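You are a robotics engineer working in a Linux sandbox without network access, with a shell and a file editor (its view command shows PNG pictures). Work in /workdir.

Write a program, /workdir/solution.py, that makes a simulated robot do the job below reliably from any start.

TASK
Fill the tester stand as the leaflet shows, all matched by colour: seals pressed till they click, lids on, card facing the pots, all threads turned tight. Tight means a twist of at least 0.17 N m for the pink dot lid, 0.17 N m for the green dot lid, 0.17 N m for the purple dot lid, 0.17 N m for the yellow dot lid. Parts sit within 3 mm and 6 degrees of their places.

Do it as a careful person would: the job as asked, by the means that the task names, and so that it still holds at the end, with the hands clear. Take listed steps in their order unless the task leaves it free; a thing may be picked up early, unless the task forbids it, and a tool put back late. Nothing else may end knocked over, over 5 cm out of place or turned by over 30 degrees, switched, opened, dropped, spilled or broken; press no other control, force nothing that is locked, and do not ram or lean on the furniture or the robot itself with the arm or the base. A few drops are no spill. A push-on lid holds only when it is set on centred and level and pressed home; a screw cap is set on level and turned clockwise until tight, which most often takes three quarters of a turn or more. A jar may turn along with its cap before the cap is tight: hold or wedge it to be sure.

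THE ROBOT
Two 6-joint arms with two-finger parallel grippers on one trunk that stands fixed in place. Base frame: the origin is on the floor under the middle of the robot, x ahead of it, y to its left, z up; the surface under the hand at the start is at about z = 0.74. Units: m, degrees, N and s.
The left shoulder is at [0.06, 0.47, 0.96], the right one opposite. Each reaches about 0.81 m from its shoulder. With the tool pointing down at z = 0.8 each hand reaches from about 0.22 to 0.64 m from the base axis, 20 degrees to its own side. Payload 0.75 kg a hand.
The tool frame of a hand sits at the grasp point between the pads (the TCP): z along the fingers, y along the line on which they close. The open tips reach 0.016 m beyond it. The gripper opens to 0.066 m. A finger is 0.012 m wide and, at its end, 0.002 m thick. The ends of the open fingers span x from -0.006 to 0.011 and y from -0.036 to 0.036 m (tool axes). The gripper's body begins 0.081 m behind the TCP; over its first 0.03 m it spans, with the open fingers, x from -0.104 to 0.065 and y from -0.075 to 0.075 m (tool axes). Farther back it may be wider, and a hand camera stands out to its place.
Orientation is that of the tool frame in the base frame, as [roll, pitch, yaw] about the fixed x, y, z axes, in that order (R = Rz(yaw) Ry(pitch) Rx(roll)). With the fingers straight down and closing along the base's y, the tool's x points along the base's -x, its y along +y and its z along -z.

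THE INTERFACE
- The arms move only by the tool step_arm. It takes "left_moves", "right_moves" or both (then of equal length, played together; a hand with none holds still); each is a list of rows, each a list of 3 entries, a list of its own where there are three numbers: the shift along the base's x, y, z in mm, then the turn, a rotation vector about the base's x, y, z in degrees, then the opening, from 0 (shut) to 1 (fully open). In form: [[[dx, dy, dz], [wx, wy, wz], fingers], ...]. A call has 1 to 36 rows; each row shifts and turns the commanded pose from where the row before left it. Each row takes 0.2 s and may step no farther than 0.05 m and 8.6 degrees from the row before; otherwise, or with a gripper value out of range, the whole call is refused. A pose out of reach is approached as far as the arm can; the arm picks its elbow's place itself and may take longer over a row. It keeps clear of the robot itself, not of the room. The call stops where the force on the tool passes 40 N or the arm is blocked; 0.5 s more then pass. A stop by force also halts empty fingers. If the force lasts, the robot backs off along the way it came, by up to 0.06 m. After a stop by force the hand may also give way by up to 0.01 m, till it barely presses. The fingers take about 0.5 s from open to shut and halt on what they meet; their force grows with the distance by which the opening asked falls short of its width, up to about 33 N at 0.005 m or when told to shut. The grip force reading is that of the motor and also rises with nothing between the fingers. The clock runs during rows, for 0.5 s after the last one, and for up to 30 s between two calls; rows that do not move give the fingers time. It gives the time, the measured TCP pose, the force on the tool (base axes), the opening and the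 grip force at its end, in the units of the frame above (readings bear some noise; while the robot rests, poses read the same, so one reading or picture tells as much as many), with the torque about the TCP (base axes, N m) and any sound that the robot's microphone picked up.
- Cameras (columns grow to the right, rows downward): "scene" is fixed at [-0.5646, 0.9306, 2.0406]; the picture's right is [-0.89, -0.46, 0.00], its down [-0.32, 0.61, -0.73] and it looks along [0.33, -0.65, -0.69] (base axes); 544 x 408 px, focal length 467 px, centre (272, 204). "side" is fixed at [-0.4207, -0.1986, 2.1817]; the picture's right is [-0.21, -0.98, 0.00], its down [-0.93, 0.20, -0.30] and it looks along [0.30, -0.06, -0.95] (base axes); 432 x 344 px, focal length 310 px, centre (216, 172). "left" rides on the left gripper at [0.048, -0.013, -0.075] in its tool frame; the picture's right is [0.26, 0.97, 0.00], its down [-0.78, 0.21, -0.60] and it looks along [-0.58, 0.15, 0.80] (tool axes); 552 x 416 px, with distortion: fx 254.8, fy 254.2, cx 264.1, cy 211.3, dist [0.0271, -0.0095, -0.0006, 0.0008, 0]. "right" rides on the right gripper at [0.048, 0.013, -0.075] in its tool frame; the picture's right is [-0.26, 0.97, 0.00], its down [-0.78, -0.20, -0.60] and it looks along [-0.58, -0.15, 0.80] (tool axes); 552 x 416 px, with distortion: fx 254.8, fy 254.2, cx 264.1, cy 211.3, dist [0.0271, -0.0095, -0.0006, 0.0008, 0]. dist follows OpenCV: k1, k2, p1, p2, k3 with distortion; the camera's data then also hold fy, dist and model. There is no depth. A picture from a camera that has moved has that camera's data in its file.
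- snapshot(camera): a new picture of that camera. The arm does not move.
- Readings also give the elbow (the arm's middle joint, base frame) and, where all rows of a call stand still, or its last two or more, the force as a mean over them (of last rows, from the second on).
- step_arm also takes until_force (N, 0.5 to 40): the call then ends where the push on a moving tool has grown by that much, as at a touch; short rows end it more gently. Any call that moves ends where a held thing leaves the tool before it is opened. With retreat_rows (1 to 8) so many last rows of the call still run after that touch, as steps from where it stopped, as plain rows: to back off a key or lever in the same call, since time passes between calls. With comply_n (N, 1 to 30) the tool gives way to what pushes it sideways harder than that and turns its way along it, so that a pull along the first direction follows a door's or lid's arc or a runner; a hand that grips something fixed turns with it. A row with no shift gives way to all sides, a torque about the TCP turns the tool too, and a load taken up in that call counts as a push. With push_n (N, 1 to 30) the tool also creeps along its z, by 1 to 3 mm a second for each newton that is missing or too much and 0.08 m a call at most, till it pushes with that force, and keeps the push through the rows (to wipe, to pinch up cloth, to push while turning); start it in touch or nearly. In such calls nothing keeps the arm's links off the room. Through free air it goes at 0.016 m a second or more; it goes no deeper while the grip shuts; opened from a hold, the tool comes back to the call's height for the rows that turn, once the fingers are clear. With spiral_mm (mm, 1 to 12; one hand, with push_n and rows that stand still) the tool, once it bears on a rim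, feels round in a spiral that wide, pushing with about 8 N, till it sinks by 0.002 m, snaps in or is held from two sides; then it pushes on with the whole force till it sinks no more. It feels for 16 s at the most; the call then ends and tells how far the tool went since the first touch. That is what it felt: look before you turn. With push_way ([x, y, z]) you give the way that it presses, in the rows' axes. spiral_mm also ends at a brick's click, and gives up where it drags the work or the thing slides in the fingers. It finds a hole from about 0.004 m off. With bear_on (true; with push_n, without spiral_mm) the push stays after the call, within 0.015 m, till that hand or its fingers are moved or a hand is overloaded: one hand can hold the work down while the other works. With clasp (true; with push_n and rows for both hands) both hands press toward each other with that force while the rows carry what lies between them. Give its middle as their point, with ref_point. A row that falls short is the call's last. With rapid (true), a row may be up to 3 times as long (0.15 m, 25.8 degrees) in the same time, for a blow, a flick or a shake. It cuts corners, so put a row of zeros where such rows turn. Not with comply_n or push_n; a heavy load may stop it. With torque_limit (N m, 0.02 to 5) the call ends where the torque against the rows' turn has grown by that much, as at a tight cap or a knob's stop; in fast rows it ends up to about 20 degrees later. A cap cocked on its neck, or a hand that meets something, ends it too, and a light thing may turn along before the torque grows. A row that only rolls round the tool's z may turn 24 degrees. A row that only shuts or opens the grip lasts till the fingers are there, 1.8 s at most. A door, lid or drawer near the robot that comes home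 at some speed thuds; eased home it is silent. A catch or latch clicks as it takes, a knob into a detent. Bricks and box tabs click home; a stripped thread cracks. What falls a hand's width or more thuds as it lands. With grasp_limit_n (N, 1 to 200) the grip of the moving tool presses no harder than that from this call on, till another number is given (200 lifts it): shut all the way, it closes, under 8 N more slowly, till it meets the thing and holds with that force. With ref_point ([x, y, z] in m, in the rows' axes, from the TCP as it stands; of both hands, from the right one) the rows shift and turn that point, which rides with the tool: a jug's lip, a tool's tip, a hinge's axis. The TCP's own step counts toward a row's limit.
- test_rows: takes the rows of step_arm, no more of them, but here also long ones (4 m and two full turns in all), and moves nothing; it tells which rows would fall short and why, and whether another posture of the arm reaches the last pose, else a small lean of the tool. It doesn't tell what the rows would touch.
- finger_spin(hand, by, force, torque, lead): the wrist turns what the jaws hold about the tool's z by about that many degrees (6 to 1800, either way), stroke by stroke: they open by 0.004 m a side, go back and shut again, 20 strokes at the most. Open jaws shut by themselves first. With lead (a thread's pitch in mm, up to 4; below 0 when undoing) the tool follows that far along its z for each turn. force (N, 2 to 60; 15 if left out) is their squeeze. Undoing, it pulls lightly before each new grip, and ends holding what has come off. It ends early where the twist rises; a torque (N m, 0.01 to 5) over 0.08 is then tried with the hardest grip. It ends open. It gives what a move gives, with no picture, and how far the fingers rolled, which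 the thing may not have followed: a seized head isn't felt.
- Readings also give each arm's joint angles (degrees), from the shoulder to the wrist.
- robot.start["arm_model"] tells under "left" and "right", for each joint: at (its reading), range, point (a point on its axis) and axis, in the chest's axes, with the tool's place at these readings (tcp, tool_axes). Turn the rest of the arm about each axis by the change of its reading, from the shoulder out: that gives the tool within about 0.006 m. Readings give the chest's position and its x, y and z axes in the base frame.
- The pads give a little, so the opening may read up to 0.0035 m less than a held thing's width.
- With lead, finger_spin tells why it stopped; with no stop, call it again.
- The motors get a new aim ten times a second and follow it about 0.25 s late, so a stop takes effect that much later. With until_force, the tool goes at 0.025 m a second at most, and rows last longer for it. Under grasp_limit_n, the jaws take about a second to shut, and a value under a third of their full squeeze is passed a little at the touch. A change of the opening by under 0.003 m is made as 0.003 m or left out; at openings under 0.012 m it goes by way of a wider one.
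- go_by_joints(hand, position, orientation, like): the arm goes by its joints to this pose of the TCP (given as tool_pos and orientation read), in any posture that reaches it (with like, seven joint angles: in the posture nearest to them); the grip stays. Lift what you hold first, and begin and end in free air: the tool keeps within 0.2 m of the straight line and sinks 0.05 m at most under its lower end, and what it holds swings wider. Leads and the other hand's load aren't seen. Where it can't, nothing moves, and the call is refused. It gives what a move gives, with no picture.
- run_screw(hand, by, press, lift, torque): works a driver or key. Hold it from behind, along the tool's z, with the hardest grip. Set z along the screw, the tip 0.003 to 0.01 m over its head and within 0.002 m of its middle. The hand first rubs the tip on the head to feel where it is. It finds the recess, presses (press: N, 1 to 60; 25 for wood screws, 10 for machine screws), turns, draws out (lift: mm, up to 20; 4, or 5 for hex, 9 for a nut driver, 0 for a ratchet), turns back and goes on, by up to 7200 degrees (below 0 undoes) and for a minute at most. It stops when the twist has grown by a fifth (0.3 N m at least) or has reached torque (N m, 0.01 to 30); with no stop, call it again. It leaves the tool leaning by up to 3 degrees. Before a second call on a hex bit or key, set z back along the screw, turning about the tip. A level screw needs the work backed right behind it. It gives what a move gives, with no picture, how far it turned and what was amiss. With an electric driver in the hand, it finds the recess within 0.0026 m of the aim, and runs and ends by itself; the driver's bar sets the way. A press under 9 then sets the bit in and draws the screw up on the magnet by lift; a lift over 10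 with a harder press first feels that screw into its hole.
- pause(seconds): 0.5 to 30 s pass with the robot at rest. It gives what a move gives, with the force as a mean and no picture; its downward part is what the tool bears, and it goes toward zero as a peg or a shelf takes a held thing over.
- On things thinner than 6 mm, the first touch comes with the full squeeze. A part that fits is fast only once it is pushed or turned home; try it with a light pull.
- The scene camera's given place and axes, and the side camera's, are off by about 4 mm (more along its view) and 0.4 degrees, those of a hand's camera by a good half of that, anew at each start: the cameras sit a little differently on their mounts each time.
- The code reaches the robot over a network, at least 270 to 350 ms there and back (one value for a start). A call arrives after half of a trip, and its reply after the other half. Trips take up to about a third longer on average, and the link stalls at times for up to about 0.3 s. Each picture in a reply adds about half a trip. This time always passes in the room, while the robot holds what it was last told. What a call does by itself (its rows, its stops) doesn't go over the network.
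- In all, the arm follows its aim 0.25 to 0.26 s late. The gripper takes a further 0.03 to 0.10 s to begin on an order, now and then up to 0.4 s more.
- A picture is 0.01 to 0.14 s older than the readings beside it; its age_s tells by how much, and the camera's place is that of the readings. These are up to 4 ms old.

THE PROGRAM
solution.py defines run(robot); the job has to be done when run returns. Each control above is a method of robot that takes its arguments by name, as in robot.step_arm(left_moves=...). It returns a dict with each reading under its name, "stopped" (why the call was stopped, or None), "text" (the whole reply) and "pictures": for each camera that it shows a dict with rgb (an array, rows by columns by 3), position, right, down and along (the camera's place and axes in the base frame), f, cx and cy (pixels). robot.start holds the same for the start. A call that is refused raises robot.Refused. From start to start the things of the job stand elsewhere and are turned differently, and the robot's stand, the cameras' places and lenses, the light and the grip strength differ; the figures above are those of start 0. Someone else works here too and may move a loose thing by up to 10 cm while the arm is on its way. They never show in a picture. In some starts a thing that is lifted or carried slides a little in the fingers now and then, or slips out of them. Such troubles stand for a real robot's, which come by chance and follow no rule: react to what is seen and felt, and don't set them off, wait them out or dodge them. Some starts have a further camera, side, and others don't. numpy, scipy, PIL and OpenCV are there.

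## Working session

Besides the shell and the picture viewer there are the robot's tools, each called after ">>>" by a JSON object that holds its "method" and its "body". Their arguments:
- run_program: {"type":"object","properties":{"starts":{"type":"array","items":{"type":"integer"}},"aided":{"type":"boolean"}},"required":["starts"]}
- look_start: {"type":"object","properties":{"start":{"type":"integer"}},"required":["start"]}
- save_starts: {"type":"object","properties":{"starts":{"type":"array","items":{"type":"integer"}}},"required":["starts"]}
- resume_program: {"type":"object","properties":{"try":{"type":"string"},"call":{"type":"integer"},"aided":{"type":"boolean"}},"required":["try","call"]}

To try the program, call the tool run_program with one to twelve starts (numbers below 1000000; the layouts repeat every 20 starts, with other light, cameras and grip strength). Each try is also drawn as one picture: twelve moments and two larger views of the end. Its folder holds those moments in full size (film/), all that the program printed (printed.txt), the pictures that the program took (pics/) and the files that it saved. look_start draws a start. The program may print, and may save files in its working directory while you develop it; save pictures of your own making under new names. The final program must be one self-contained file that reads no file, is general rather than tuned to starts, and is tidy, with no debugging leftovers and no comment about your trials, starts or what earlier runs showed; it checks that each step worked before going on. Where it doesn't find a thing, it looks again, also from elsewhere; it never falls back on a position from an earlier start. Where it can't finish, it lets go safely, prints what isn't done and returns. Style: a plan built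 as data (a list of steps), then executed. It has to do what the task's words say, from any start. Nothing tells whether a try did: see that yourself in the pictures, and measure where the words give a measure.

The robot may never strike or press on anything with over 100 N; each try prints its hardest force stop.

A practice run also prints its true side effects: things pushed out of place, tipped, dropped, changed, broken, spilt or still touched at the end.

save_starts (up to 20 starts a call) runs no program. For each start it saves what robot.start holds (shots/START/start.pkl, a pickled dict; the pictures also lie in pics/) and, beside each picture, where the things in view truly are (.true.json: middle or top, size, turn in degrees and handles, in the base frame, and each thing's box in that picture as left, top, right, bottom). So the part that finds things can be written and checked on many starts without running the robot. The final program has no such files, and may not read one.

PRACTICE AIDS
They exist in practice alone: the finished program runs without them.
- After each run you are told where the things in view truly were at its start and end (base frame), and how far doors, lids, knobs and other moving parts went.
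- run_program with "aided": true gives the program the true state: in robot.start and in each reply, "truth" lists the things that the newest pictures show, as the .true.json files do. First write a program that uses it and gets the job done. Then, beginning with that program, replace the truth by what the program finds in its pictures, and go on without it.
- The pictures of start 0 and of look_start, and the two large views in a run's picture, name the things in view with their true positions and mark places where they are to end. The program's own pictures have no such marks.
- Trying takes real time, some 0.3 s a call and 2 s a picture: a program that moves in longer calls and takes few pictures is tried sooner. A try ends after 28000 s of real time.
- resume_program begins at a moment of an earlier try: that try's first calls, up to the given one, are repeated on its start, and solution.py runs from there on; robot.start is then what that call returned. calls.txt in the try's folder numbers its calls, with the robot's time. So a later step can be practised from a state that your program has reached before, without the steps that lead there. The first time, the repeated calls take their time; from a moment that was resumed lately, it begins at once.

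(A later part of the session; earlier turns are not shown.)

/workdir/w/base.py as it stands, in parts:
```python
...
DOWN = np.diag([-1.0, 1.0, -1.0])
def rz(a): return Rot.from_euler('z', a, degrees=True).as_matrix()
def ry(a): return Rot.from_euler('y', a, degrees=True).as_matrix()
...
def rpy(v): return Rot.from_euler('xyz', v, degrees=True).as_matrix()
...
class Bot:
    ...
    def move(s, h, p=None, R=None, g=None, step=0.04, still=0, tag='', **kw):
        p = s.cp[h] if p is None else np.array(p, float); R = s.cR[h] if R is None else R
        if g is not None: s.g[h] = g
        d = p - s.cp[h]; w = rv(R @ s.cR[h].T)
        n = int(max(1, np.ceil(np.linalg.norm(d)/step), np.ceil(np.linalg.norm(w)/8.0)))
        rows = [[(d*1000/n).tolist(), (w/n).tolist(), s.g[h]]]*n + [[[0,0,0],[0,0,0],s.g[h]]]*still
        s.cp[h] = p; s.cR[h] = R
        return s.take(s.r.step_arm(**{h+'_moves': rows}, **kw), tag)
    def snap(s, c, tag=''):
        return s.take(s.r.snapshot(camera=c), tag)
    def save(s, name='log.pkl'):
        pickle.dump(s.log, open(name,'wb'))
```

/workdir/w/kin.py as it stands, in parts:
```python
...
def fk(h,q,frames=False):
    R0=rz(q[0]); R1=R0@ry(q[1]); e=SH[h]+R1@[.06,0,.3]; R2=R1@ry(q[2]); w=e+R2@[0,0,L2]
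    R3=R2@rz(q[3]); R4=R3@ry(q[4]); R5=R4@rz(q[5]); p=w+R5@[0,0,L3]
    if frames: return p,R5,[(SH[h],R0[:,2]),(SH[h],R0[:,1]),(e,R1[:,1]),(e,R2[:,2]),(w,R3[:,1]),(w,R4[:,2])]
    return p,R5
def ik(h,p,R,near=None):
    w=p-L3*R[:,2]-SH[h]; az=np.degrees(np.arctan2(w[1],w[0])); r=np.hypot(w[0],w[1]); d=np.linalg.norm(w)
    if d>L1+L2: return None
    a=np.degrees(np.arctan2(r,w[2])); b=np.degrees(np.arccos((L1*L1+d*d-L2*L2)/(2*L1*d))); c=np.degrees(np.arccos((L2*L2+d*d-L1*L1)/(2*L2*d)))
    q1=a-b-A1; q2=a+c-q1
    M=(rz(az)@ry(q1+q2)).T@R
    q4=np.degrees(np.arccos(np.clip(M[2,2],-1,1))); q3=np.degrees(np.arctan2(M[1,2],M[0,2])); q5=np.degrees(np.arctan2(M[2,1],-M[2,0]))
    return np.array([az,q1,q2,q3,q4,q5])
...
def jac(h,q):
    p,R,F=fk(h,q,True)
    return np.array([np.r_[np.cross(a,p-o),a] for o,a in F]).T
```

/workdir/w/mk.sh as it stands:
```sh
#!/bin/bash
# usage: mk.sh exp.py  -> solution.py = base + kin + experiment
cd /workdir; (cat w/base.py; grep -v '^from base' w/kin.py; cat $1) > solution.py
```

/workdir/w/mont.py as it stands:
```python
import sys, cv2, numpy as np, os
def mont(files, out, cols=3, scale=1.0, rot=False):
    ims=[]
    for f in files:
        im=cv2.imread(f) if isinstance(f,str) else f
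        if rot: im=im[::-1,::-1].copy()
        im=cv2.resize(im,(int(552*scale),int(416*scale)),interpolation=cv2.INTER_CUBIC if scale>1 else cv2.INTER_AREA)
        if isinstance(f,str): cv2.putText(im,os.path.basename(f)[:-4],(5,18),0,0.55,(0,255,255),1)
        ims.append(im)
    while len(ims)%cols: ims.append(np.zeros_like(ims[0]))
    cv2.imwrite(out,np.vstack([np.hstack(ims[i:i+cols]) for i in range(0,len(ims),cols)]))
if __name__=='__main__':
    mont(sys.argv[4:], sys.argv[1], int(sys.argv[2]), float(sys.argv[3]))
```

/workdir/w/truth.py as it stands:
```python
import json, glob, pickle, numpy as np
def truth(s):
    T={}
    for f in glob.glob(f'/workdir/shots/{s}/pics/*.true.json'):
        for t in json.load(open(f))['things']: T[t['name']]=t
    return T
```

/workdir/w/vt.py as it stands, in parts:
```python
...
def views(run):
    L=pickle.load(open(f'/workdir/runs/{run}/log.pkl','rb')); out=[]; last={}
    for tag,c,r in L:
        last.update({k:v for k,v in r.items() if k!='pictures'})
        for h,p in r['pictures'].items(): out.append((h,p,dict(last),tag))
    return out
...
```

```bash
cd /workdir; head -68 runs/004_start0/printed.txt | cut -c1-210 | sed 's/  */ /g'
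```

```text
every row is in reach
right hand would fall short: row 1 (row 1: the arm is stretched; short by 0.223 m and 0.0 degrees; no clear posture reaches the last pose from here)
arrive [0. 0. 0.] [-4.5 -7.6 -0.5] [ 0.35 1.21 -2.26 -0.05 0.69 0.37] [41.3 31.4 85.6 0.1 63.4 41.2] [-4.8, -3.7, -0.3] [-0.04, -0.02, 0.07]
pause [0. 0. 0.] [-4.1 -7.1 -1.4] [ 0.34 1.11 -2.27 -0.06 0.95 0.37] [41.3 31.5 85.5 0.1 63.3 41.2] [-4.3, -4.2, 1.2] [-0.11, 0.03, 0.07]
pause [0. 0. 0.] [-4. -6.9 -1.3] [ 0.33 1.08 -2.2 -0.06 0.9 0.36] [41.3 31.5 85.4 0.1 63.3 41.2] [-3.3, -4.1, 0.5] [-0.07, 0.04, 0.09]
pause [0. 0. 0.] [-3.8 -6.6 -1.5] [ 0.29 1.05 -2.19 0.01 1. 0.28] [41.3 31.6 85.4 0.1 63.2 41.2] [-4.2, -4.3, 1.0] [-0.08, -0.01, 0.08]
pause [0. 0. 0.] [-3.6 -6.3 -1.3] [ 0.28 1.01 -2.07 0.01 0.92 0.27] [41.3 31.6 85.4 0.1 63.2 41.2] [-3.9, -3.4, 0.9] [-0.08, 0.01, 0.07]
pause10 [0. 0. 0.] [-3.2 -5.3 -1.3] [ 0.25 0.88 -1.84 -0.07 0.89 0.28] [41.4 31.7 85.2 0.1 63.2 41.3] [-2.3, -2.4, 1.0] [-0.05, 0.05, 0.06]
ax0 [2. 0. 0.] [-2.6 -4.6 -1.9] [ 0.08 0.93 -2.07 -0.07 1.06 0.11] [41.4 31.9 84.9 0.1 63.3 41.3] [-5.0, -4.3, -0.2] [0.06, -0.08, 0.03]
ax0 [4. 0. 0.] [-1.1 -3.3 -1.1] [-0.11 0.97 -1.96 0. 0.99 -0.11] [41.4 32.1 84.3 0.1 63.6 41.3] [-5.6, -4.9, 0.9] [0.04, -0.07, 0.01]
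ax0 [6. 0. 0.] [-0.2 -2.7 -1.2] [-0.22 1. -2.03 -0.07 0.96 -0.18] [41.4 32.4 83.8 0.1 63.9 41.3] [-4.3, -4.4, 0.1] [-0.01, 0.0, -0.04]
ax0 [8. 0. 0.] [ 1.3 -1.9 -0.6] [-0.33 1.03 -1.96 -0.07 0.86 -0.29] [41.3 32.6 83.4 0.1 64. 41.2] [-7.0, -5.6, -0.2] [0.04, -0.09, -0.05]
ax0 [10. 0. 0.] [ 3.1 -2.1 -1.2] [-0.32 1.12 -2.26 -0.08 1.21 -0.28] [41.2 32.9 83.1 0.1 64.1 41.1] [-4.8, -4.5, 1.0] [0.08, -0.04, -0.05]
ax0 [12. 0. 0.] [ 6. -2.2 -1.6] [-0.24 0.9 -1.95 -0.07 0.97 -0.21] [41. 33.3 82.3 0.1 64.5 40.9] [-5.9, -4.8, 0.6] [0.0, -0.04, -0.04]
ax0 [10. 0. 0.] [ 6.2 -2.1 -1.6] [-0.08 0.58 -1.38 -0.07 0.72 -0.05] [40.9 33.3 82.3 0.1 64.5 40.9] [-1.5, 0.0, -0.1] [-0.06, 0.04, -0.05]
ax0 [8. 0. 0.] [ 6. -2.1 -2.3] [ 0.06 0.36 -1.14 -0.08 0.84 0.1 ] [40.9 33.4 82.4 0.1 64.2 40.9] [2.7, 2.7, 1.3] [-0.1, 0.08, 0.0]
ax0 [6. 0. 0.] [ 4.3 -3.8 -5.3] [ 0.23 0.08 -1.27 -0.06 0.97 0.26] [41. 33.4 83. 0.1 63.9 40.9] [3.2, 3.0, -0.6] [-0.08, 0.02, 0.02]
ax0 [4. 0. 0.] [ 2.6 -4.8 -7.3] [ 0.33 -0.2 -1.2 -0.04 0.9 0.35] [41. 33.3 83.5 0.1 63.8 40.9] [6.0, 4.0, -1.1] [-0.07, 0.08, 0.11]
ax0 [2. 0. 0.] [ 0.5 -4.7 -8.7] [ 0.34 -0.46 -1.04 -0.11 0.78 0.29] [41.1 33.3 83.8 0.1 63.6 41.1] [5.0, 4.2, -0.6] [-0.07, 0.07, 0.06]
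ax0 [0. 0. 0.] [-1.1 -4.3 -9.2] [ 0.33 -0.69 -0.73 -0.1 0.57 0.28] [41.3 33.3 84.1 0.1 63.5 41.3] [6.6, 4.7, -1.8] [-0.02, 0.03, 0.07]
ax0 [-2. 0. 0.] [-3.7 -4.8 -8.7] [ 0.3 -0.47 -1.03 -0.03 0.72 0.22] [41.5 32.8 84.8 0.1 63.3 41.4] [6.5, 4.0, -2.5] [-0.06, 0.04, 0.09]
ax0 [-4. 0. 0.] [-5.5 -4.5 -8.9] [ 0.32 -0.59 -0.85 -0.1 0.59 0.27] [41.6 32.6 85.1 0.1 63.1 41.6] [6.8, 4.4, -1.5] [-0.07, 0.08, 0.09]
ax0 [-6. 0. 0.] [-8. -4.5 -8.8] [ 0.25 -0.48 -1.04 -0.03 0.74 0.17] [41.8 32.3 85.7 0.1 62.8 41.8] [5.8, 5.3, -2.0] [-0.05, 0.1, 0.09]
ax0 [-8. 0. 0.] [-9. -4.9 -8.6] [ 0.4 -0.51 -0.95 -0.12 0.74 0.36] [41.9 32.1 86.1 0.1 62.6 41.9] [5.9, 5.6, -2.3] [-0.07, 0.02, 0.04]
ax0 [-6. 0. 0.] [-9.2 -4.9 -8.5] [ 0.23 -0.21 -1.45 -0.12 0.95 0.18] [41.9 32. 86.1 0.1 62.6 41.9] [2.6, 1.5, -1.3] [0.0, -0.05, 0.0]
ax0 [-4. 0. 0.] [-9.5 -5.1 -8.2] [ 0.06 0.05 -1.86 -0.11 0.95 0.01] [41.9 32. 86.1 0.1 62.8 41.9] [0.2, -1.3, -2.0] [0.05, -0.08, -0.04]
ax0 [-2. 0. 0.] [-8.4 -4.3 -6.5] [-0.08 0.32 -1.97 -0.12 0.93 -0.13] [41.9 32. 85.7 0.1 63. 41.9] [-2.4, -2.6, -1.4] [0.08, -0.05, -0.02]
ax0 [0. 0. 0.] [-6.6 -2.9 -4.1] [-0.22 0.58 -1.91 -0.13 0.9 -0.26] [41.9 32. 85.2 0.1 63.3 41.8] [-3.7, -3.0, -0.8] [0.05, -0.12, -0.06]
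ax1 [0. 2. 0.] [-5. -1.5 -1.4] [-0.03 0.85 -1.82 -0.15 0.82 -0.06] [41.9 32. 84.7 0.1 63.5 41.8] [-5.4, -3.8, -0.3] [0.06, -0.04, -0.01]
ax1 [0. 4. 0.] [-4.3 -0.6 -0.9] [ 0.12 1.03 -2.02 -0.16 0.99 0.09] [41.9 32. 84.5 0.1 63.5 41.8] [-4.3, -4.6, 1.0] [0.06, -0.08, 0.02]
ax1 [0. 6. 0.] [-3.1 0.3 -1.2] [ 0.32 0.98 -2. -0.16 1.02 0.28] [41.9 32.3 84. 0.1 63.7 41.8] [-5.0, -3.9, 0.8] [0.05, -0.05, 0.06]
ax1 [0. 8. 0.] [-2.7 1.6 -1.1] [ 0.38 0.98 -1.99 -0.07 0.93 0.31] [41.9 32.5 83.6 0.1 63.9 41.9] [-5.5, -5.3, 0.5] [0.04, -0.02, 0.06]
ax1 [ 0. 10. 0.] [-2.7 4.1 -1.3] [ 0.36 0.95 -1.98 -0.16 1.02 0.33] [42.2 32.9 83.1 0.1 64. 42.1] [-5.3, -5.3, 0.8] [0.05, -0.07, 0.03]
ax1 [ 0. 12. 0.] [-2.6 6. -1.1] [ 0.34 1.02 -2.07 -0.08 1.11 0.38] [42.4 33. 82.7 0.1 64.3 42.3] [-5.3, -5.6, -0.1] [0.08, -0.02, 0.08]
ax1 [ 0. 10. 0.] [-2.3 6.4 -1.1] [ 0.16 0.69 -1.47 -0.08 0.85 0.2 ] [42.4 33.1 82.7 0.1 64.2 42.3] [-0.3, -0.2, 1.2] [-0.08, 0.06, 0.0]
ax1 [0. 8. 0.] [-2.2 6.4 -1.6] [-0. 0.48 -1.19 -0.09 0.93 0.04] [42.4 33.1 82.7 0.1 64. 42.3] [3.1, 2.6, 0.8] [-0.05, 0.03, -0.03]
ax1 [0. 6. 0.] [-3.9 5.1 -3.7] [-0.2 0.26 -1.25 -0.08 0.91 -0.17] [42.4 33.1 83.2 0.1 63.9 42.3] [2.6, 2.7, 0.5] [-0.08, 0.07, -0.04]
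ax1 [0. 4. 0.] [-5. 3.1 -5.8] [-0.27 -0.01 -1.22 -0.13 0.8 -0.21] [42.3 33.1 83.7 0.1 63.7 42.1] [3.3, 3.8, -0.2] [-0.05, 0.03, -0.05]
ax1 [0. 2. 0.] [-4.3 1.6 -6.1] [-0.26 -0.19 -0.97 -0.13 0.72 -0.2 ] [42.1 33. 83.8 0.1 63.7 42. ] [4.7, 4.3, -0.4] [-0.05, 0.05, -0.04]
ax1 [0. 0. 0.] [-4.7 -1.1 -8.5] [-0.23 -0.44 -1.03 -0.11 0.76 -0.18] [41.9 33. 84.3 0.1 63.5 41.8] [5.2, 5.7, -1.3] [-0.06, 0.1, -0.07]
ax1 [ 0. -2. 0.] [-5. -3.2 -8.9] [-0.25 -0.52 -0.98 -0.1 0.65 -0.2 ] [41.7 32.8 84.7 0.1 63.3 41.6] [5.5, 5.3, -2.1] [-0.08, 0.04, -0.06]
ax1 [ 0. -4. 0.] [-4.8 -5.2 -8.9] [-0.24 -0.55 -0.94 -0.1 0.63 -0.19] [41.5 32.7 85.1 0.1 63.1 41.4] [5.8, 6.1, -1.6] [-0.1, 0.05, -0.11]
ax1 [ 0. -6. 0.] [-5.4 -6.5 -9.1] [-0.37 -0.52 -1.02 -0.03 0.76 -0.36] [41.4 32.4 85.5 0.1 62.8 41.3] [6.6, 6.4, -1.6] [-0.04, 0.05, -0.09]
ax1 [ 0. -8. 0.] [-5.2 -8.8 -8.8] [-0.3 -0.45 -1.09 -0.11 0.83 -0.25] [41.2 32.2 85.9 0.1 62.6 41.1] [5.5, 6.2, -2.5] [-0.06, 0.04, -0.08]
ax1 [ 0. -6. 0.] [-5.3 -9.3 -8.6] [-0.09 -0.22 -1.46 -0.1 0.82 -0.04] [41.2 32.1 86. 0.1 62.7 41.1] [0.7, 0.3, -2.1] [0.09, -0.06, -0.04]
ax1 [ 0. -4. 0.] [-5.3 -9.4 -8.7] [ 0.1 0.01 -1.9 -0.09 1.03 0.15] [41.2 32.1 86. 0.1 62.8 41.1] [-1.0, -1.3, -2.3] [0.08, -0.05, 0.03]
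ax1 [ 0. -2. 0.] [-4. -8.1 -6.4] [ 0.27 0.23 -1.78 -0.11 0.84 0.32] [41.2 32.1 85.5 0.1 63.1 41.1] [-0.6, -2.2, -0.6] [0.01, -0.08, 0.02]
ax1 [0. 0. 0.] [-3. -7.1 -4.7] [ 0.42 0.5 -1.9 -0.04 0.9 0.34] [41.2 32.1 85.2 0.1 63.3 41.2] [-2.5, -2.4, 0.3] [0.03, -0.05, 0.08]
ax2 [0. 0. 2.] [-3.5 -6.9 -4.2] [ 0.38 0.28 -1.83 -0.11 0.83 0.33] [41.2 32.1 85.1 0.1 63.5 41.2] [-2.2, -2.9, -0.6] [0.04, -0.09, 0.06]
ax2 [0. 0. 4.] [-3.7 -7. -3.3] [ 0.38 0.23 -1.97 -0.11 1.02 0.33] [41.2 32.1 84.9 0.1 63.8 41.3] [-2.8, -2.3, -1.6] [0.04, -0.03, 0.09]
ax2 [0. 0. 6.] [-3.5 -6.6 -2.5] [ 0.32 0.02 -1.85 -0.02 1.05 0.24] [41.3 32.1 84.7 0.1 64. 41.3] [-1.7, -2.3, -1.9] [0.06, -0.04, 0.08]
ax2 [0. 0. 8.] [-3.8 -6.8 -1.6] [ 0.34 -0.13 -1.8 -0.09 0.94 0.28] [41.3 32.1 84.6 0.1 64.4 41.3] [-1.6, -1.2, -1.6] [0.06, -0.06, 0.04]
ax2 [ 0. 0. 10.] [-4.3 -7.1 -1.2] [ 0.35 -0.3 -1.86 -0.15 0.94 0.33] [41.3 32. 84.5 0.1 64.7 41.3] [0.9, -1.1, -2.6] [0.06, -0.05, 0.05]
ax2 [ 0. 0. 12.] [-4.4 -7.1 -0.1] [ 0.31 -0.39 -1.88 -0.07 0.99 0.25] [41.3 32. 84.4 0.1 65. 41.3] [-0.5, -0.6, -3.3] [0.04, -0.04, 0.04]
ax2 [ 0. 0. 10.] [-4.1 -6.8 0.2] [ 0.34 -0.23 -1.66 -0.15 0.69 0.31] [41.3 32. 84.3 0.1 64.9 41.3] [-0.5, -0.5, -1.9] [-0.06, 0.06, 0.04]
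ax2 [0. 0. 8.] [-3.2 -5.8 0.4] [ 0.3 -0.07 -1.49 -0.1 0.71 0.25] [41.3 32. 84.3 0.1 64.6 41.3] [2.9, 2.3, -1.2] [-0.09, 0.04, 0.04]
ax2 [0. 0. 6.] [-2.6 -5.1 0.6] [ 0.3 0.13 -1.38 -0.12 0.67 0.25] [41.3 32. 84.3 0.1 64.3 41.3] [1.1, 0.4, -1.8] [-0.05, 0.04, 0.06]
ax2 [0. 0. 4.] [-1.6 -4.4 0.5] [ 0.29 0.3 -1.27 -0.06 0.76 0.22] [41.3 32. 84.3 0.1 64. 41.3] [2.8, 1.1, 0.4] [-0.06, 0.05, 0.04]
ax2 [0. 0. 2.] [-1.2 -3.9 0.4] [ 0.31 0.47 -1.18 -0.16 0.7 0.28] [41.3 32. 84.3 0.1 63.7 41.3] [2.5, 0.5, -0.1] [-0.07, 0.06, 0.05]
ax2 [0. 0. 0.] [-0.4 -3.1 0.3] [ 0.28 0.65 -1.1 -0.1 0.8 0.23] [41.4 32. 84.3 0.1 63.4 41.3] [1.7, 1.6, 2.1] [-0.08, 0.01, 0.05]
ax2 [ 0. 0. -2.] [-0.5 -2.8 -0.4] [ 0.25 0.83 -1.14 -0.11 0.8 0.2 ] [41.4 32. 84.5 0.1 63.1 41.3] [1.6, 0.7, 0.6] [-0.05, 0.03, 0.04]
ax2 [ 0. 0. -4.] [ 0.1 -2.6 -1.2] [ 0.29 0.92 -1.05 -0.12 0.76 0.24] [41.4 32. 84.6 0.1 62.8 41.3] [0.8, 1.2, 2.5] [-0.06, 0.04, 0.03]
ax2 [ 0. 0. -6.] [ 0. -2.4 -2.8] [ 0.26 0.94 -1.01 -0.12 0.7 0.22] [41.4 32.2 84.6 0.1 62.6 41.3] [-0.6, 0.8, 2.7] [-0.05, 0.06, -0.02]
ax2 [ 0. 0. -8.] [-0.7 -2.8 -5.8] [ 0.24 0.91 -1.16 -0.11 0.74 0.19] [41.4 32.3 84.9 0.1 62.3 41.3] [0.3, 0.0, 1.8] [-0.04, 0.01, 0.06]
ax2 [ 0. 0. -6.] [-0.8 -2.9 -6. ] [ 0.24 0.74 -1.32 -0.11 1.08 0.19] [41.4 32.4 84.9 0.1 62.3 41.3] [0.0, 1.0, 0.7] [0.05, -0.05, 0.03]
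ax2 [ 0. 0. -4.] [-1.7 -3.5 -5.7] [ 0.21 0.6 -1.45 -0.09 1.05 0.16] [41.4 32.4 84.9 0.1 62.6 41.3] [-0.2, -0.2, 0.2] [0.02, -0.03, 0.06]
ax2 [ 0. 0. -2.] [-2.5 -4.5 -5.8] [ 0.26 0.42 -1.57 -0.15 1. 0.33] [41.4 32.4 84.9 0.1 62.9 41.3] [-0.1, -0.9, -0.5] [0.04, -0.05, 0.09]
ax2 [0. 0. 0.] [-3.4 -4.8 -5.8] [ 0.18 0.28 -1.73 -0.05 1.1 0.21] [41.4 32.3 84.9 0.1 63.1 41.3] [0.8, 0.5, -1.4] [0.04, -0.04, 0.05]
```

```bash
cd /workdir/w; cat > lag.py <<'EOF'
import sys,pickle
from kin import *
L=pickle.load(open(f'/workdir/runs/{sys.argv[1]}/log.pkl','rb')); h=sys.argv[2]
A=[];B=[];Q=[]
for tag,c,r in L[int(sys.argv[3]):]:
    if 'time_s' not in r: continue
    qc=ik(h,*c[h]); qm=ik(h,np.array(r[h+'_tool_pos']),rpy(r[h+'_orientation']))
    tau=jac(h,qm).T@np.r_[r[h+'_wrist_force'],r[h+'_torque']]
    A.append(qc-qm);B.append(tau);Q.append(qm)
A=np.array(A);B=np.array(B)
for j in range(6):
    k=np.polyfit(A[:,j],B[:,j],1); print(j,'Nm/deg %.2f'%k[0],'g %.2f'%(-k[1]/k[0]),'res deg %.3f'%(np.std(np.polyval(k,A[:,j])-B[:,j])/abs(k[0])),np.percentile(A[:,j],[3,10,90,97]),np.percentile(B[:,j],[3,10,90,97]))
EOF
python3 lag.py 004_start0 right 2; ls -la --time-style=full-iso ../runs/004_start0 | head
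```

```text
0 Nm/deg -0.38 g -0.01 res deg 0.663 [-0.3926 -0.274   0.3424  0.4013] [-0.5706 -0.392   0.3218  0.4687]
1 Nm/deg 0.04 g -4.36 res deg 13.519 [-0.5979 -0.4768  0.9764  1.0419] [-0.9269 -0.483   0.9719  1.176 ]
2 Nm/deg -3.37 g -1.44 res deg 0.198 [-2.149  -2.0194 -0.9379 -0.7329] [-2.2851 -2.0355  2.1462  2.3427]
3 Nm/deg 0.09 g 0.27 res deg 1.289 [-0.1963 -0.1458  0.1156  0.2632] [-0.2667 -0.1842  0.1292  0.1862]
4 Nm/deg 2.19 g 0.77 res deg 0.412 [0.3396 0.5704 1.0232 1.0828] [-1.5799 -1.4476  1.3028  1.4637]
5 Nm/deg -0.16 g -0.02 res deg 0.191 [-0.487  -0.3524  0.3585  0.522 ] [-0.0964 -0.0874  0.0605  0.0796]
total 1448
drwxr-xr-x 4 agent agent    4096 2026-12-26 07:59:08.407987063 +0000 .
drwxr-xr-x 5 agent agent    4096 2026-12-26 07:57:04.635981146 +0000 ..
-rw-r--r-- 1 agent agent    2256 1970-01-01 00:00:00.000000000 +0000 calls.txt
drwxr-xr-x 2 agent agent    4096 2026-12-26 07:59:08.391987063 +0000 film
-rw-r--r-- 1 agent agent 1188585 1970-01-01 00:00:00.000000000 +0000 film.png
-rw-r--r-- 1 agent agent  249763 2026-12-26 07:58:59.395986633 +0000 log.pkl
drwxr-xr-x 2 agent agent    4096 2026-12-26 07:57:05.212600074 +0000 pics
-rw-r--r-- 1 agent agent   16279 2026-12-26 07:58:59.391986632 +0000 printed.txt
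-rw-r--r-- 1 agent agent    4051 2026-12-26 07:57:04.641173112 +0000 solution.py
```

```bash
cd /workdir/w; cat > lag.py <<'EOF'
import sys,pickle
from kin import *
L=pickle.load(open(f'/workdir/runs/{sys.argv[1]}/log.pkl','rb')); h=sys.argv[2]
A=[];B=[];Q=[];Wr=[]
for tag,c,r in L[int(sys.argv[3]):]:
    if 'time_s' not in r: continue
    qc=ik(h,*c[h]); qm=ik(h,np.array(r[h+'_tool_pos']),rpy(r[h+'_orientation']))
    p,R,F=fk(h,qm,True); w=F[4][0]
    f=np.array(r[h+'_wrist_force']); t=np.array(r[h+'_torque'])
    tau=[np.cross(a,w-o)@f for o,a in F[:3]]+[a@t for o,a in F[3:]]
    A.append(qc-qm);B.append(tau);Q.append(qm);Wr.append(np.r_[f,t])
A=np.array(A);B=np.array(B);Wr=np.array(Wr)
for j in range(6):
    k=np.polyfit(A[:,j],B[:,j],1); print(j,'Nm/deg %.2f'%k[0],'g %.2f'%(-k[1]/k[0]),'res deg %.3f'%(np.std(np.polyval(k,A[:,j])-B[:,j])/abs(k[0])),np.percentile(A[:,j],[3,10,90,97]),np.percentile(B[:,j],[3,10,90,97]))
X=np.c_[A,np.ones(len(A))]; K=np.linalg.lstsq(X,Wr,rcond=None)[0]; print(K.T, (X@K-Wr).std(0))
EOF
python3 lag.py 004_start0 right 2
```

```text
0 Nm/deg -0.54 g -0.02 res deg 0.478 [-0.3926 -0.274   0.3424  0.4013] [-0.6205 -0.4596  0.3557  0.4767]
1 Nm/deg -1.57 g 0.41 res deg 0.188 [-0.5979 -0.4768  0.9764  1.0419] [-1.0981 -0.9402  1.4284  1.6778]
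2 Nm/deg -1.36 g -1.41 res deg 0.204 [-2.149  -2.0194 -0.9379 -0.7329] [-0.8631 -0.7422  0.8843  1.0254]
3 Nm/deg 0.01 g 1.65 res deg 3.906 [-0.1963 -0.1458  0.1156  0.2632] [-0.0856 -0.0562  0.0337  0.0521]
4 Nm/deg -0.20 g 0.84 res deg 0.334 [0.3396 0.5704 1.0232 1.0828] [-0.0999 -0.0906  0.102   0.1137]
5 Nm/deg -0.16 g -0.02 res deg 0.191 [-0.487  -0.3524  0.3585  0.522 ] [-0.0964 -0.0874  0.0605  0.0796]
[[ 0.28   -3.4312  6.9366  0.963   5.855   0.5611  6.6613]
 [-1.2453 -2.738   6.9146 -0.3829  6.3592  0.1118  5.9569]
 [-0.1553  2.8479  1.8838 -0.2222 -0.3051  0.3791  1.7482]
 [ 0.0349 -0.0316 -0.1019 -0.0498 -0.0135 -0.0286 -0.1463]
 [ 0.0016  0.0105  0.0945  0.015  -0.0251  0.0343  0.157 ]
 [ 0.0502  0.0078 -0.0014  0.102   0.0118  0.1474 -0.0075]] [1.0748 0.9302 0.4795 0.0505 0.0396 0.0278]
```

```bash
cd /workdir; cat > w/e2.py <<'EOF'
def run(robot):
    b = Bot(robot)
    b.move('left',[0.50,0.60,0.82],rz(60)@ry(30)@DOWN) if False else None
    b.move('left',[0.36,0.06,0.86],DOWN)
    b.move('left',[0.36,0.06,0.79],ry(10)@DOWN)
    for g in (1,.75,.5,.25,0):
        b.move('left',g=g,still=3); b.snap('left'); print(b.last['left_gripper_width'],b.last['left_finger_force'])
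    b.move('left',[0.36,0.06,0.9],DOWN,g=1)
    b.move('left',[0.36,0.3,1.0],DOWN)
    b.move('right',[0.36,-0.02,0.9],DOWN)
    b.move('right',[0.36,-0.02,0.79],ry(10)@DOWN)
    for g in (1,.75,.5,.25,0):
        b.move('right',g=g,still=3); b.snap('right'); print(b.last['right_gripper_width'],b.last['right_finger_force'])
    b.move('right',[0.36,-0.02,0.86],DOWN,g=1)
    h='right'
    st=[t for t in b.last['truth'] if t['name']=='tester stand'][0]
    R=rz(st['yaw']); P=np.array(st['centre'])+R@[0.125,0.046,0]; P[2]=.85
    Rt=rz(st['yaw']+180)@DOWN
    print(P,ik(h,P,Rt))
    b.move(h,P,Rt,g=.7); print(b.last['text'])
    P[2]=.772; b.move(h,P); b.snap(h); b.move(h,g=0,still=4); print(b.last['text']); b.snap(h)
    for i in range(5):
        b.move(h,b.cp[h]+[-.02,0.01,0],rz(8)@b.cR[h],step=.01,still=2)
        print(b.p(h),b.last['right_wrist_force'],b.last['right_torque'],[(t['centre'],t['yaw'],t['tilt']) for t in b.last['truth'] if t['name']=='tester stand'])
    b.move(h,g=.7,still=3); b.move(h,b.cp[h]+[0,0,.1])
    b.save()
EOF
w/mk.sh w/e2.py
```

```text
(no output)
```

>>> {"method": "run_program", "body": {"starts": [3], "aided": true}}

```text
start 3: the program ran to its end; ended at 53 s after 39 calls; force stops 0; side effects: none; picture: runs/005_start3/film.png
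truly, at the start (base frame, m): tester stand middle [0.5, 0.052, 0.754], turned -99.0 degrees; pink pot middle [0.438, 0.367, 0.765], turned -90.0 degrees; green pot middle [0.354, 0.367, 0.765], turned -90.0 degrees; purple pot middle [0.438, 0.283, 0.765], turned -90.0 degrees; yellow pot middle [0.354, 0.283, 0.765], turned -90.0 degrees; header card middle [0.511, 0.325, 0.794], turned -90.0 degrees; pink seal middle [0.539, -0.198, 0.752], turned 87.0 degrees; pink dot lid middle [0.397, -0.275, 0.756], turned 87.0 degrees; green seal middle [0.332, -0.187, 0.752], turned 87.0 degrees; green dot lid middle [0.534, -0.282, 0.756], turned 87.0 degrees; purple seal middle [0.47, -0.194, 0.752], turned 87.0 degrees; purple dot lid middle [0.328, -0.271, 0.756], turned 87.0 degrees; yellow seal middle [0.393, -0.165, 0.753], turned 69.0 degrees; yellow dot lid middle [0.465, -0.278, 0.756], turned 87.0 degrees; lid tray middle [0.433, -0.234, 0.745], turned -93.0 degrees; pot tray middle [0.422, 0.325, 0.75], turned -90.0 degrees
truly, at the end (base frame, m): tester stand middle [0.498, 0.052, 0.754], turned -101.0 degrees; pink pot middle [0.438, 0.367, 0.765], turned -90.0 degrees; green pot middle [0.354, 0.367, 0.765], turned -90.0 degrees; purple pot middle [0.438, 0.283, 0.765], turned -90.0 degrees; yellow pot middle [0.354, 0.283, 0.765], turned -90.0 degrees; header card middle [0.511, 0.325, 0.794], turned -90.0 degrees; pink seal middle [0.539, -0.198, 0.752], turned 87.0 degrees; pink dot lid middle [0.397, -0.275, 0.756], turned 87.0 degrees; green seal middle [0.332, -0.187, 0.752], turned 87.0 degrees; purple dot lid middle [0.328, -0.271, 0.756], turned 87.0 degrees; yellow seal middle [0.393, -0.165, 0.753], turned 69.0 degrees; yellow dot lid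 middle [0.465, -0.278, 0.756], turned 87.0 degrees; lid tray middle [0.433, -0.234, 0.745], turned -93.0 degrees; pot tray middle [0.422, 0.325, 0.75], turned -90.0 degrees; tester leaflet middle [0.742, 0.003, 0.873], turned -91.0 degrees
16 0.1
0.0 25.6
0.0659 0.1
0.05 0.0
0.0331 0.0
0.016 0.0
0.0 26.0
[ 0.5259 -0.0787  0.85  ] None
time_s: 36.4
left_tool_pos: [0.359, 0.2983, 1.0009]
left_orientation: [-179.5, -0.2, -180.0]
left_wrist_force: [2.8, -2.1, 0.8]
left_torque: [-0.02, -0.06, 0.04]
left_gripper_width: 0.0657
left_finger_force: 0.0
left_joint angles: [29.5, -1.6, 0.0, 103.4, 0.6, 78.2, 29.3]
left_elbow: [0.1041, 0.4451, 1.262]
right_tool_pos: [0.5042, -0.0739, 0.8466]
right_orientation: [178.5, -0.5, -108.6]
right_wrist_force: [-5.6, -3.4, 1.0]
right_torque: [-0.03, -0.03, -0.08]
right_gripper_width: 0.0458
right_finger_force: 0.1
right_joint angles: [41.4, 68.4, 0.0, 15.7, 1.1, 97.2, -29.9]
right_elbow: [0.2861, -0.271, 1.0151]
right hand out of reach, approached as far as the arm can: row 10 (row 10: joint 2 at its end (1 is at the shoulder); short by 0.005 m and 2.0 degrees)
right joints allow a turn about the tool's z of: [200.0, -140.0]
chest position: [0.0001, 0.0001, 0.9601]
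chest axes: [[1.0, 0.0, 0.0], [0.0, 1.0, 0.0], [0.0, 0.0, 1.0]]
time_s: 40.5
left_tool_pos: [0.3595, 0.2981, 1.001]
left_orientation: [-179.4, 0.0, 180.0]
left_wrist_force: [0.3, 0.1, 0.2]
left_mean force: [1.78, -1.62, -0.18]
left_torque: [0.06, 0.04, 0.0]
left_gripper_width: 0.0657
left_finger_force: 0.1
left_joint angles: [29.5, -1.7, 0.0, 103.4, 0.6, 78.1, 29.3]
left_elbow: [0.1041, 0.4451, 1.262]
right_tool_pos: [0.5124, -0.0734, 0.7843]
right_orientation: [179.6, 1.3, -108.6]
right_wrist_force: [-7.4, -6.9, 0.2]
right_mean force: [6.59, 4.57, 10.02]
right_torque: [0.07, -0.1, -0.03]
right_gripper_width: 0.0
right_finger_force: 20.2
right_joint angles: [40.9, 68.0, 0.0, 28.3, 1.0, 82.9, -30.6]
right_elbow: [0.287, -0.273, 1.0172]
right joints allow a turn about the tool's z of: [200.0, -140.0]
chest position: [0.0001, 0.0001, 0.9601]
chest axes: [[1.0, 0.0, 0.0], [0.0, 1.0, 0.0], [0.0, 0.0, 1.0]]
stopped in row 5 (right hand): the held thing left the tool; the commanded pose is now the measured one
[ 0.4953 -0.0681  0.776 ] [11.3, 10.7, -2.5] [-0.08, 0.05, -0.07] [([0.498, 0.052, 0.754], -101.0, 0)]
[ 0.4738 -0.0571  0.7765] [6.7, 6.6, -2.8] [0.06, -0.07, -0.07] [([0.498, 0.052, 0.754], -101.0, 0)]
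[ 0.4548 -0.0485  0.7761] [9.9, 10.9, -3.3] [-0.04, 0.0, -0.03] [([0.498, 0.052, 0.754], -101.0, 0)]
[ 0.4347 -0.0377  0.7766] [7.7, 7.0, -2.7] [-0.03, -0.05, -0.03] [([0.498, 0.052, 0.754], -101.0, 0)]
[ 0.4144 -0.0282  0.7765] [9.3, 10.9, -2.5] [-0.09, 0.04, -0.08] [([0.498, 0.052, 0.754], -101.0, 0)]
```

```bash
cd /workdir; python3 -c "
import sys,glob; sys.path.insert(0,'w')
from mont import *
L=sorted(glob.glob('runs/005_start3/pics/*_left.png'))[1:]
R=sorted(glob.glob('runs/005_start3/pics/*_right.png'))[1:]
mont([L[0],L[2],L[4],R[0],R[2],R[4]],'w/a.png',3,1)
"
```

```text
(no output)
```

View /workdir/w/a.png

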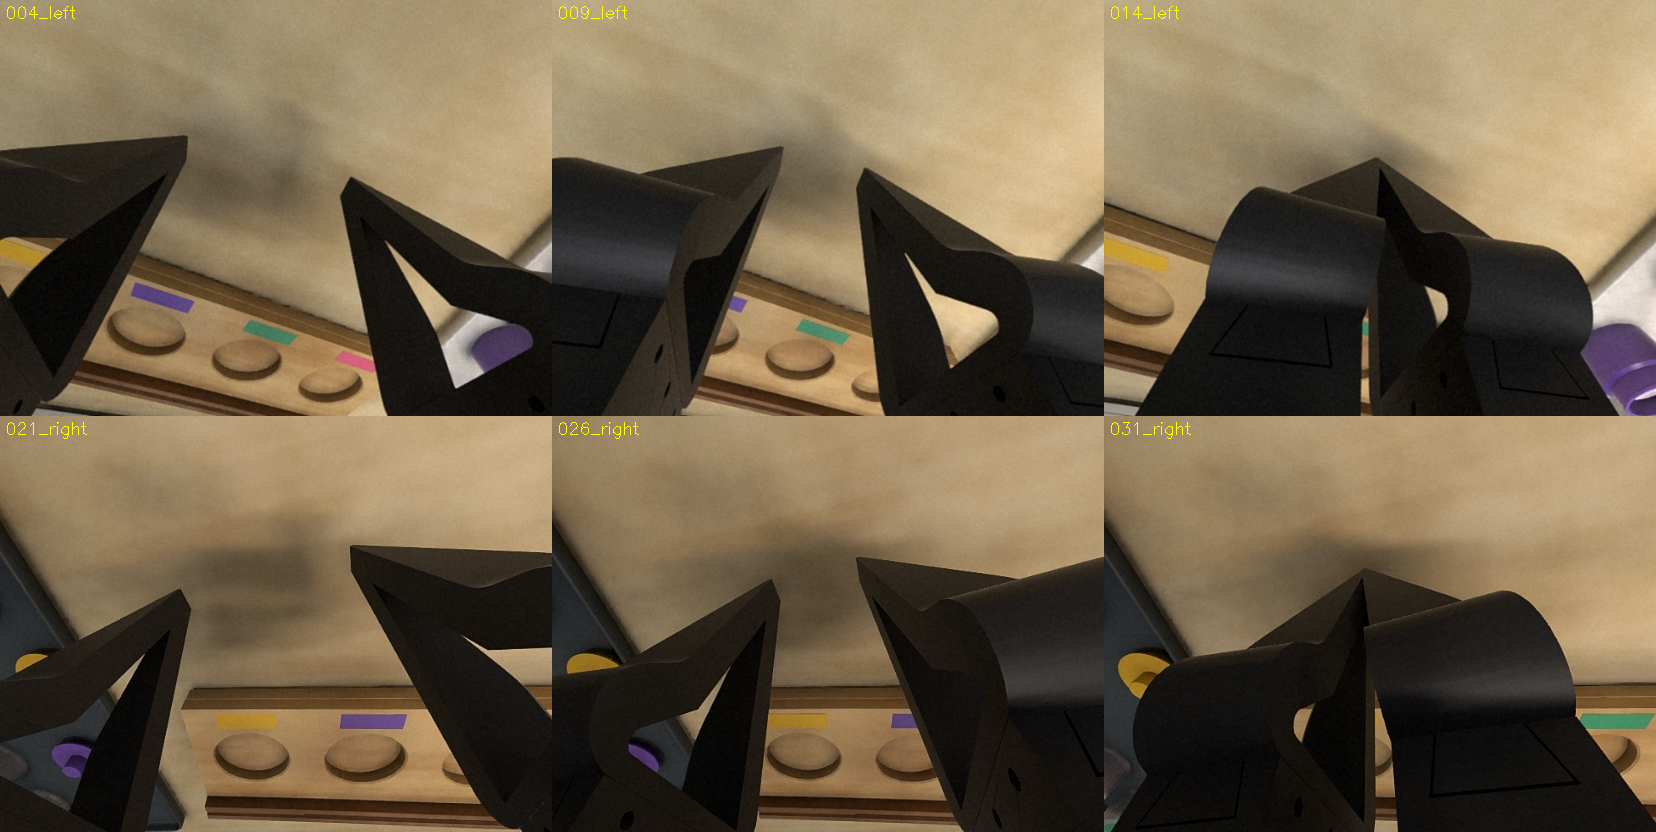

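```bash
cd /workdir/w; cat > fing.py <<'EOF'
from vt import *
from skimage_free import *
EOF
cat > fing.py <<'EOF'
from vt import *
V=views('005_start3')
def norm(p,uv):
    K=np.array([[p['f'],0,p['cx']],[0,p['fy'],p['cy']],[0,0,1]])
    return cv2.undistortPoints(np.array(uv,float).reshape(-1,1,2),K,p['dist']).reshape(-1,2)
def edge(im,a,b,W=4,t0=.12,t1=.88,n=30):
    a=np.array(a,float);b=np.array(b,float); d=(b-a)/np.linalg.norm(b-a); nn=np.array([d[1],-d[0]]); s=np.arange(-W,W+.01,.25)
    P=a+np.linspace(t0,t1,n)[:,None]*(b-a); Q=(P[:,None]+s[None,:,None]*nn).astype(np.float32)
    pr=cv2.remap(im,Q[...,0],Q[...,1],cv2.INTER_LINEAR); g=np.abs(np.diff(pr,axis=1))**2
    return P+((g*(s[1:]-.125)).sum(1)/g.sum(1))[:,None]*nn
ims=[]
for h,p,r,_ in V[:10]:
    g=p['rgb'].astype(np.float32)[...,0]; m=(cv2.GaussianBlur(g,(0,0),.8)<85).astype(np.uint8); m[215:]=0
    cs=[c for c in cv2.findContours(m,cv2.RETR_EXTERNAL,cv2.CHAIN_APPROX_NONE)[0] if len(c)>100]
    print(h,r[h+'_gripper_width'],[cv2.approxPolyDP(c,1.5,True).reshape(-1,2).tolist() for c in cs])
    c=cv2.resize(np.clip(p['rgb'][110:240,160:380,::-1]*1.0,0,255)**.6*9.1,None,fx=3.5,fy=3.5,interpolation=cv2.INTER_CUBIC); ims.append(c)
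cv2.imwrite('a.png',np.vstack([np.hstack([ims[0],ims[5]]),np.hstack([ims[3],ims[8]])]))
EOF
python3 fing.py
```

```text
left 0.0659 [[[340, 195], [344, 214], [420, 214], [351, 177]], [[187, 136], [0, 151], [0, 214], [157, 214], [186, 161]]]
left 0.05 [[[323, 190], [326, 214], [407, 214], [334, 173], [331, 174]], [[209, 142], [199, 141], [35, 164], [0, 155], [0, 214], [184, 214], [204, 173]]]
left 0.0331 [[[312, 168], [304, 187], [307, 214], [391, 214]], [[230, 147], [138, 163], [87, 175], [29, 159], [0, 159], [0, 214], [210, 214], [227, 170]]]
left 0.016 [[[291, 164], [285, 180], [287, 214], [374, 214], [295, 163]], [[252, 152], [177, 171], [137, 184], [95, 173], [75, 174], [61, 181], [50, 190], [32, 211], [0, 200], [0, 207], [27, 214], [235, 214], [247, 178]]]
left 0.0 [[[353, 214], [271, 157], [197, 187], [185, 194], [153, 187], [147, 190], [135, 202], [127, 214]]]
right 0.0659 [[[191, 192], [182, 175], [176, 173], [98, 214], [186, 214]], [[350, 130], [351, 155], [384, 214], [551, 214], [551, 138]], [[0, 94], [0, 214], [75, 214]]]
right 0.05 [[[222, 197], [219, 199], [219, 193], [217, 194], [210, 190], [198, 167], [112, 214], [205, 214], [207, 202], [211, 203], [216, 199], [222, 200]], [[327, 136], [330, 162], [355, 214], [551, 214], [551, 146], [525, 153], [496, 148], [339, 135]], [[0, 94], [0, 214], [75, 214]]]
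right 0.0331 [[[244, 169], [249, 170], [253, 175], [257, 173], [256, 179], [260, 182], [262, 181], [262, 175], [267, 177], [269, 183], [273, 183], [279, 175], [279, 180], [283, 180], [281, 177], [284, 173], [278, 162], [273, 164], [267, 159], [264, 161], [260, 160], [254, 173], [248, 167]], [[237, 165], [234, 162], [230, 162], [229, 158], [223, 162], [218, 161], [211, 165], [209, 164], [197, 174], [128, 214], [229, 214], [231, 212], [228, 209], [231, 208], [232, 210], [233, 203], [237, 201], [236, 197], [235, 199], [228, 193], [228, 180], [232, 176], [234, 178], [237, 175]], [[303, 142], [307, 166], [327, 214], [551, 214], [551, 142], [469, 164], [322, 142]], [[0, 94], [0, 214], [75, 214]]]
right 0.016 [[[252, 155], [250, 156], [247, 153], [245, 156], [241, 154], [147, 214], [247, 214], [248, 189], [250, 185], [252, 189], [257, 183], [255, 185], [253, 183], [256, 174], [253, 170], [255, 169], [254, 166], [250, 163], [252, 162], [250, 158]], [[281, 147], [281, 156], [287, 174], [287, 182], [300, 214], [551, 214], [551, 195], [545, 188], [520, 168], [497, 159], [471, 159], [411, 175], [288, 146]], [[0, 95], [0, 214], [74, 214]]]
right 0.0 [[[169, 214], [446, 213], [429, 190], [411, 177], [397, 175], [357, 185], [281, 158], [272, 146], [251, 144], [247, 145], [250, 147], [245, 150], [245, 154], [241, 153], [242, 158], [237, 161], [237, 163], [241, 163], [232, 170], [226, 171], [228, 172], [225, 175], [216, 176], [217, 179], [207, 188]], [[0, 95], [0, 214], [74, 214]]][ WARN:0@0.438] global loadsave.cpp:1063 imwrite_ Unsupported depth image for selected encoder is fallbacked to CV_8U.
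```

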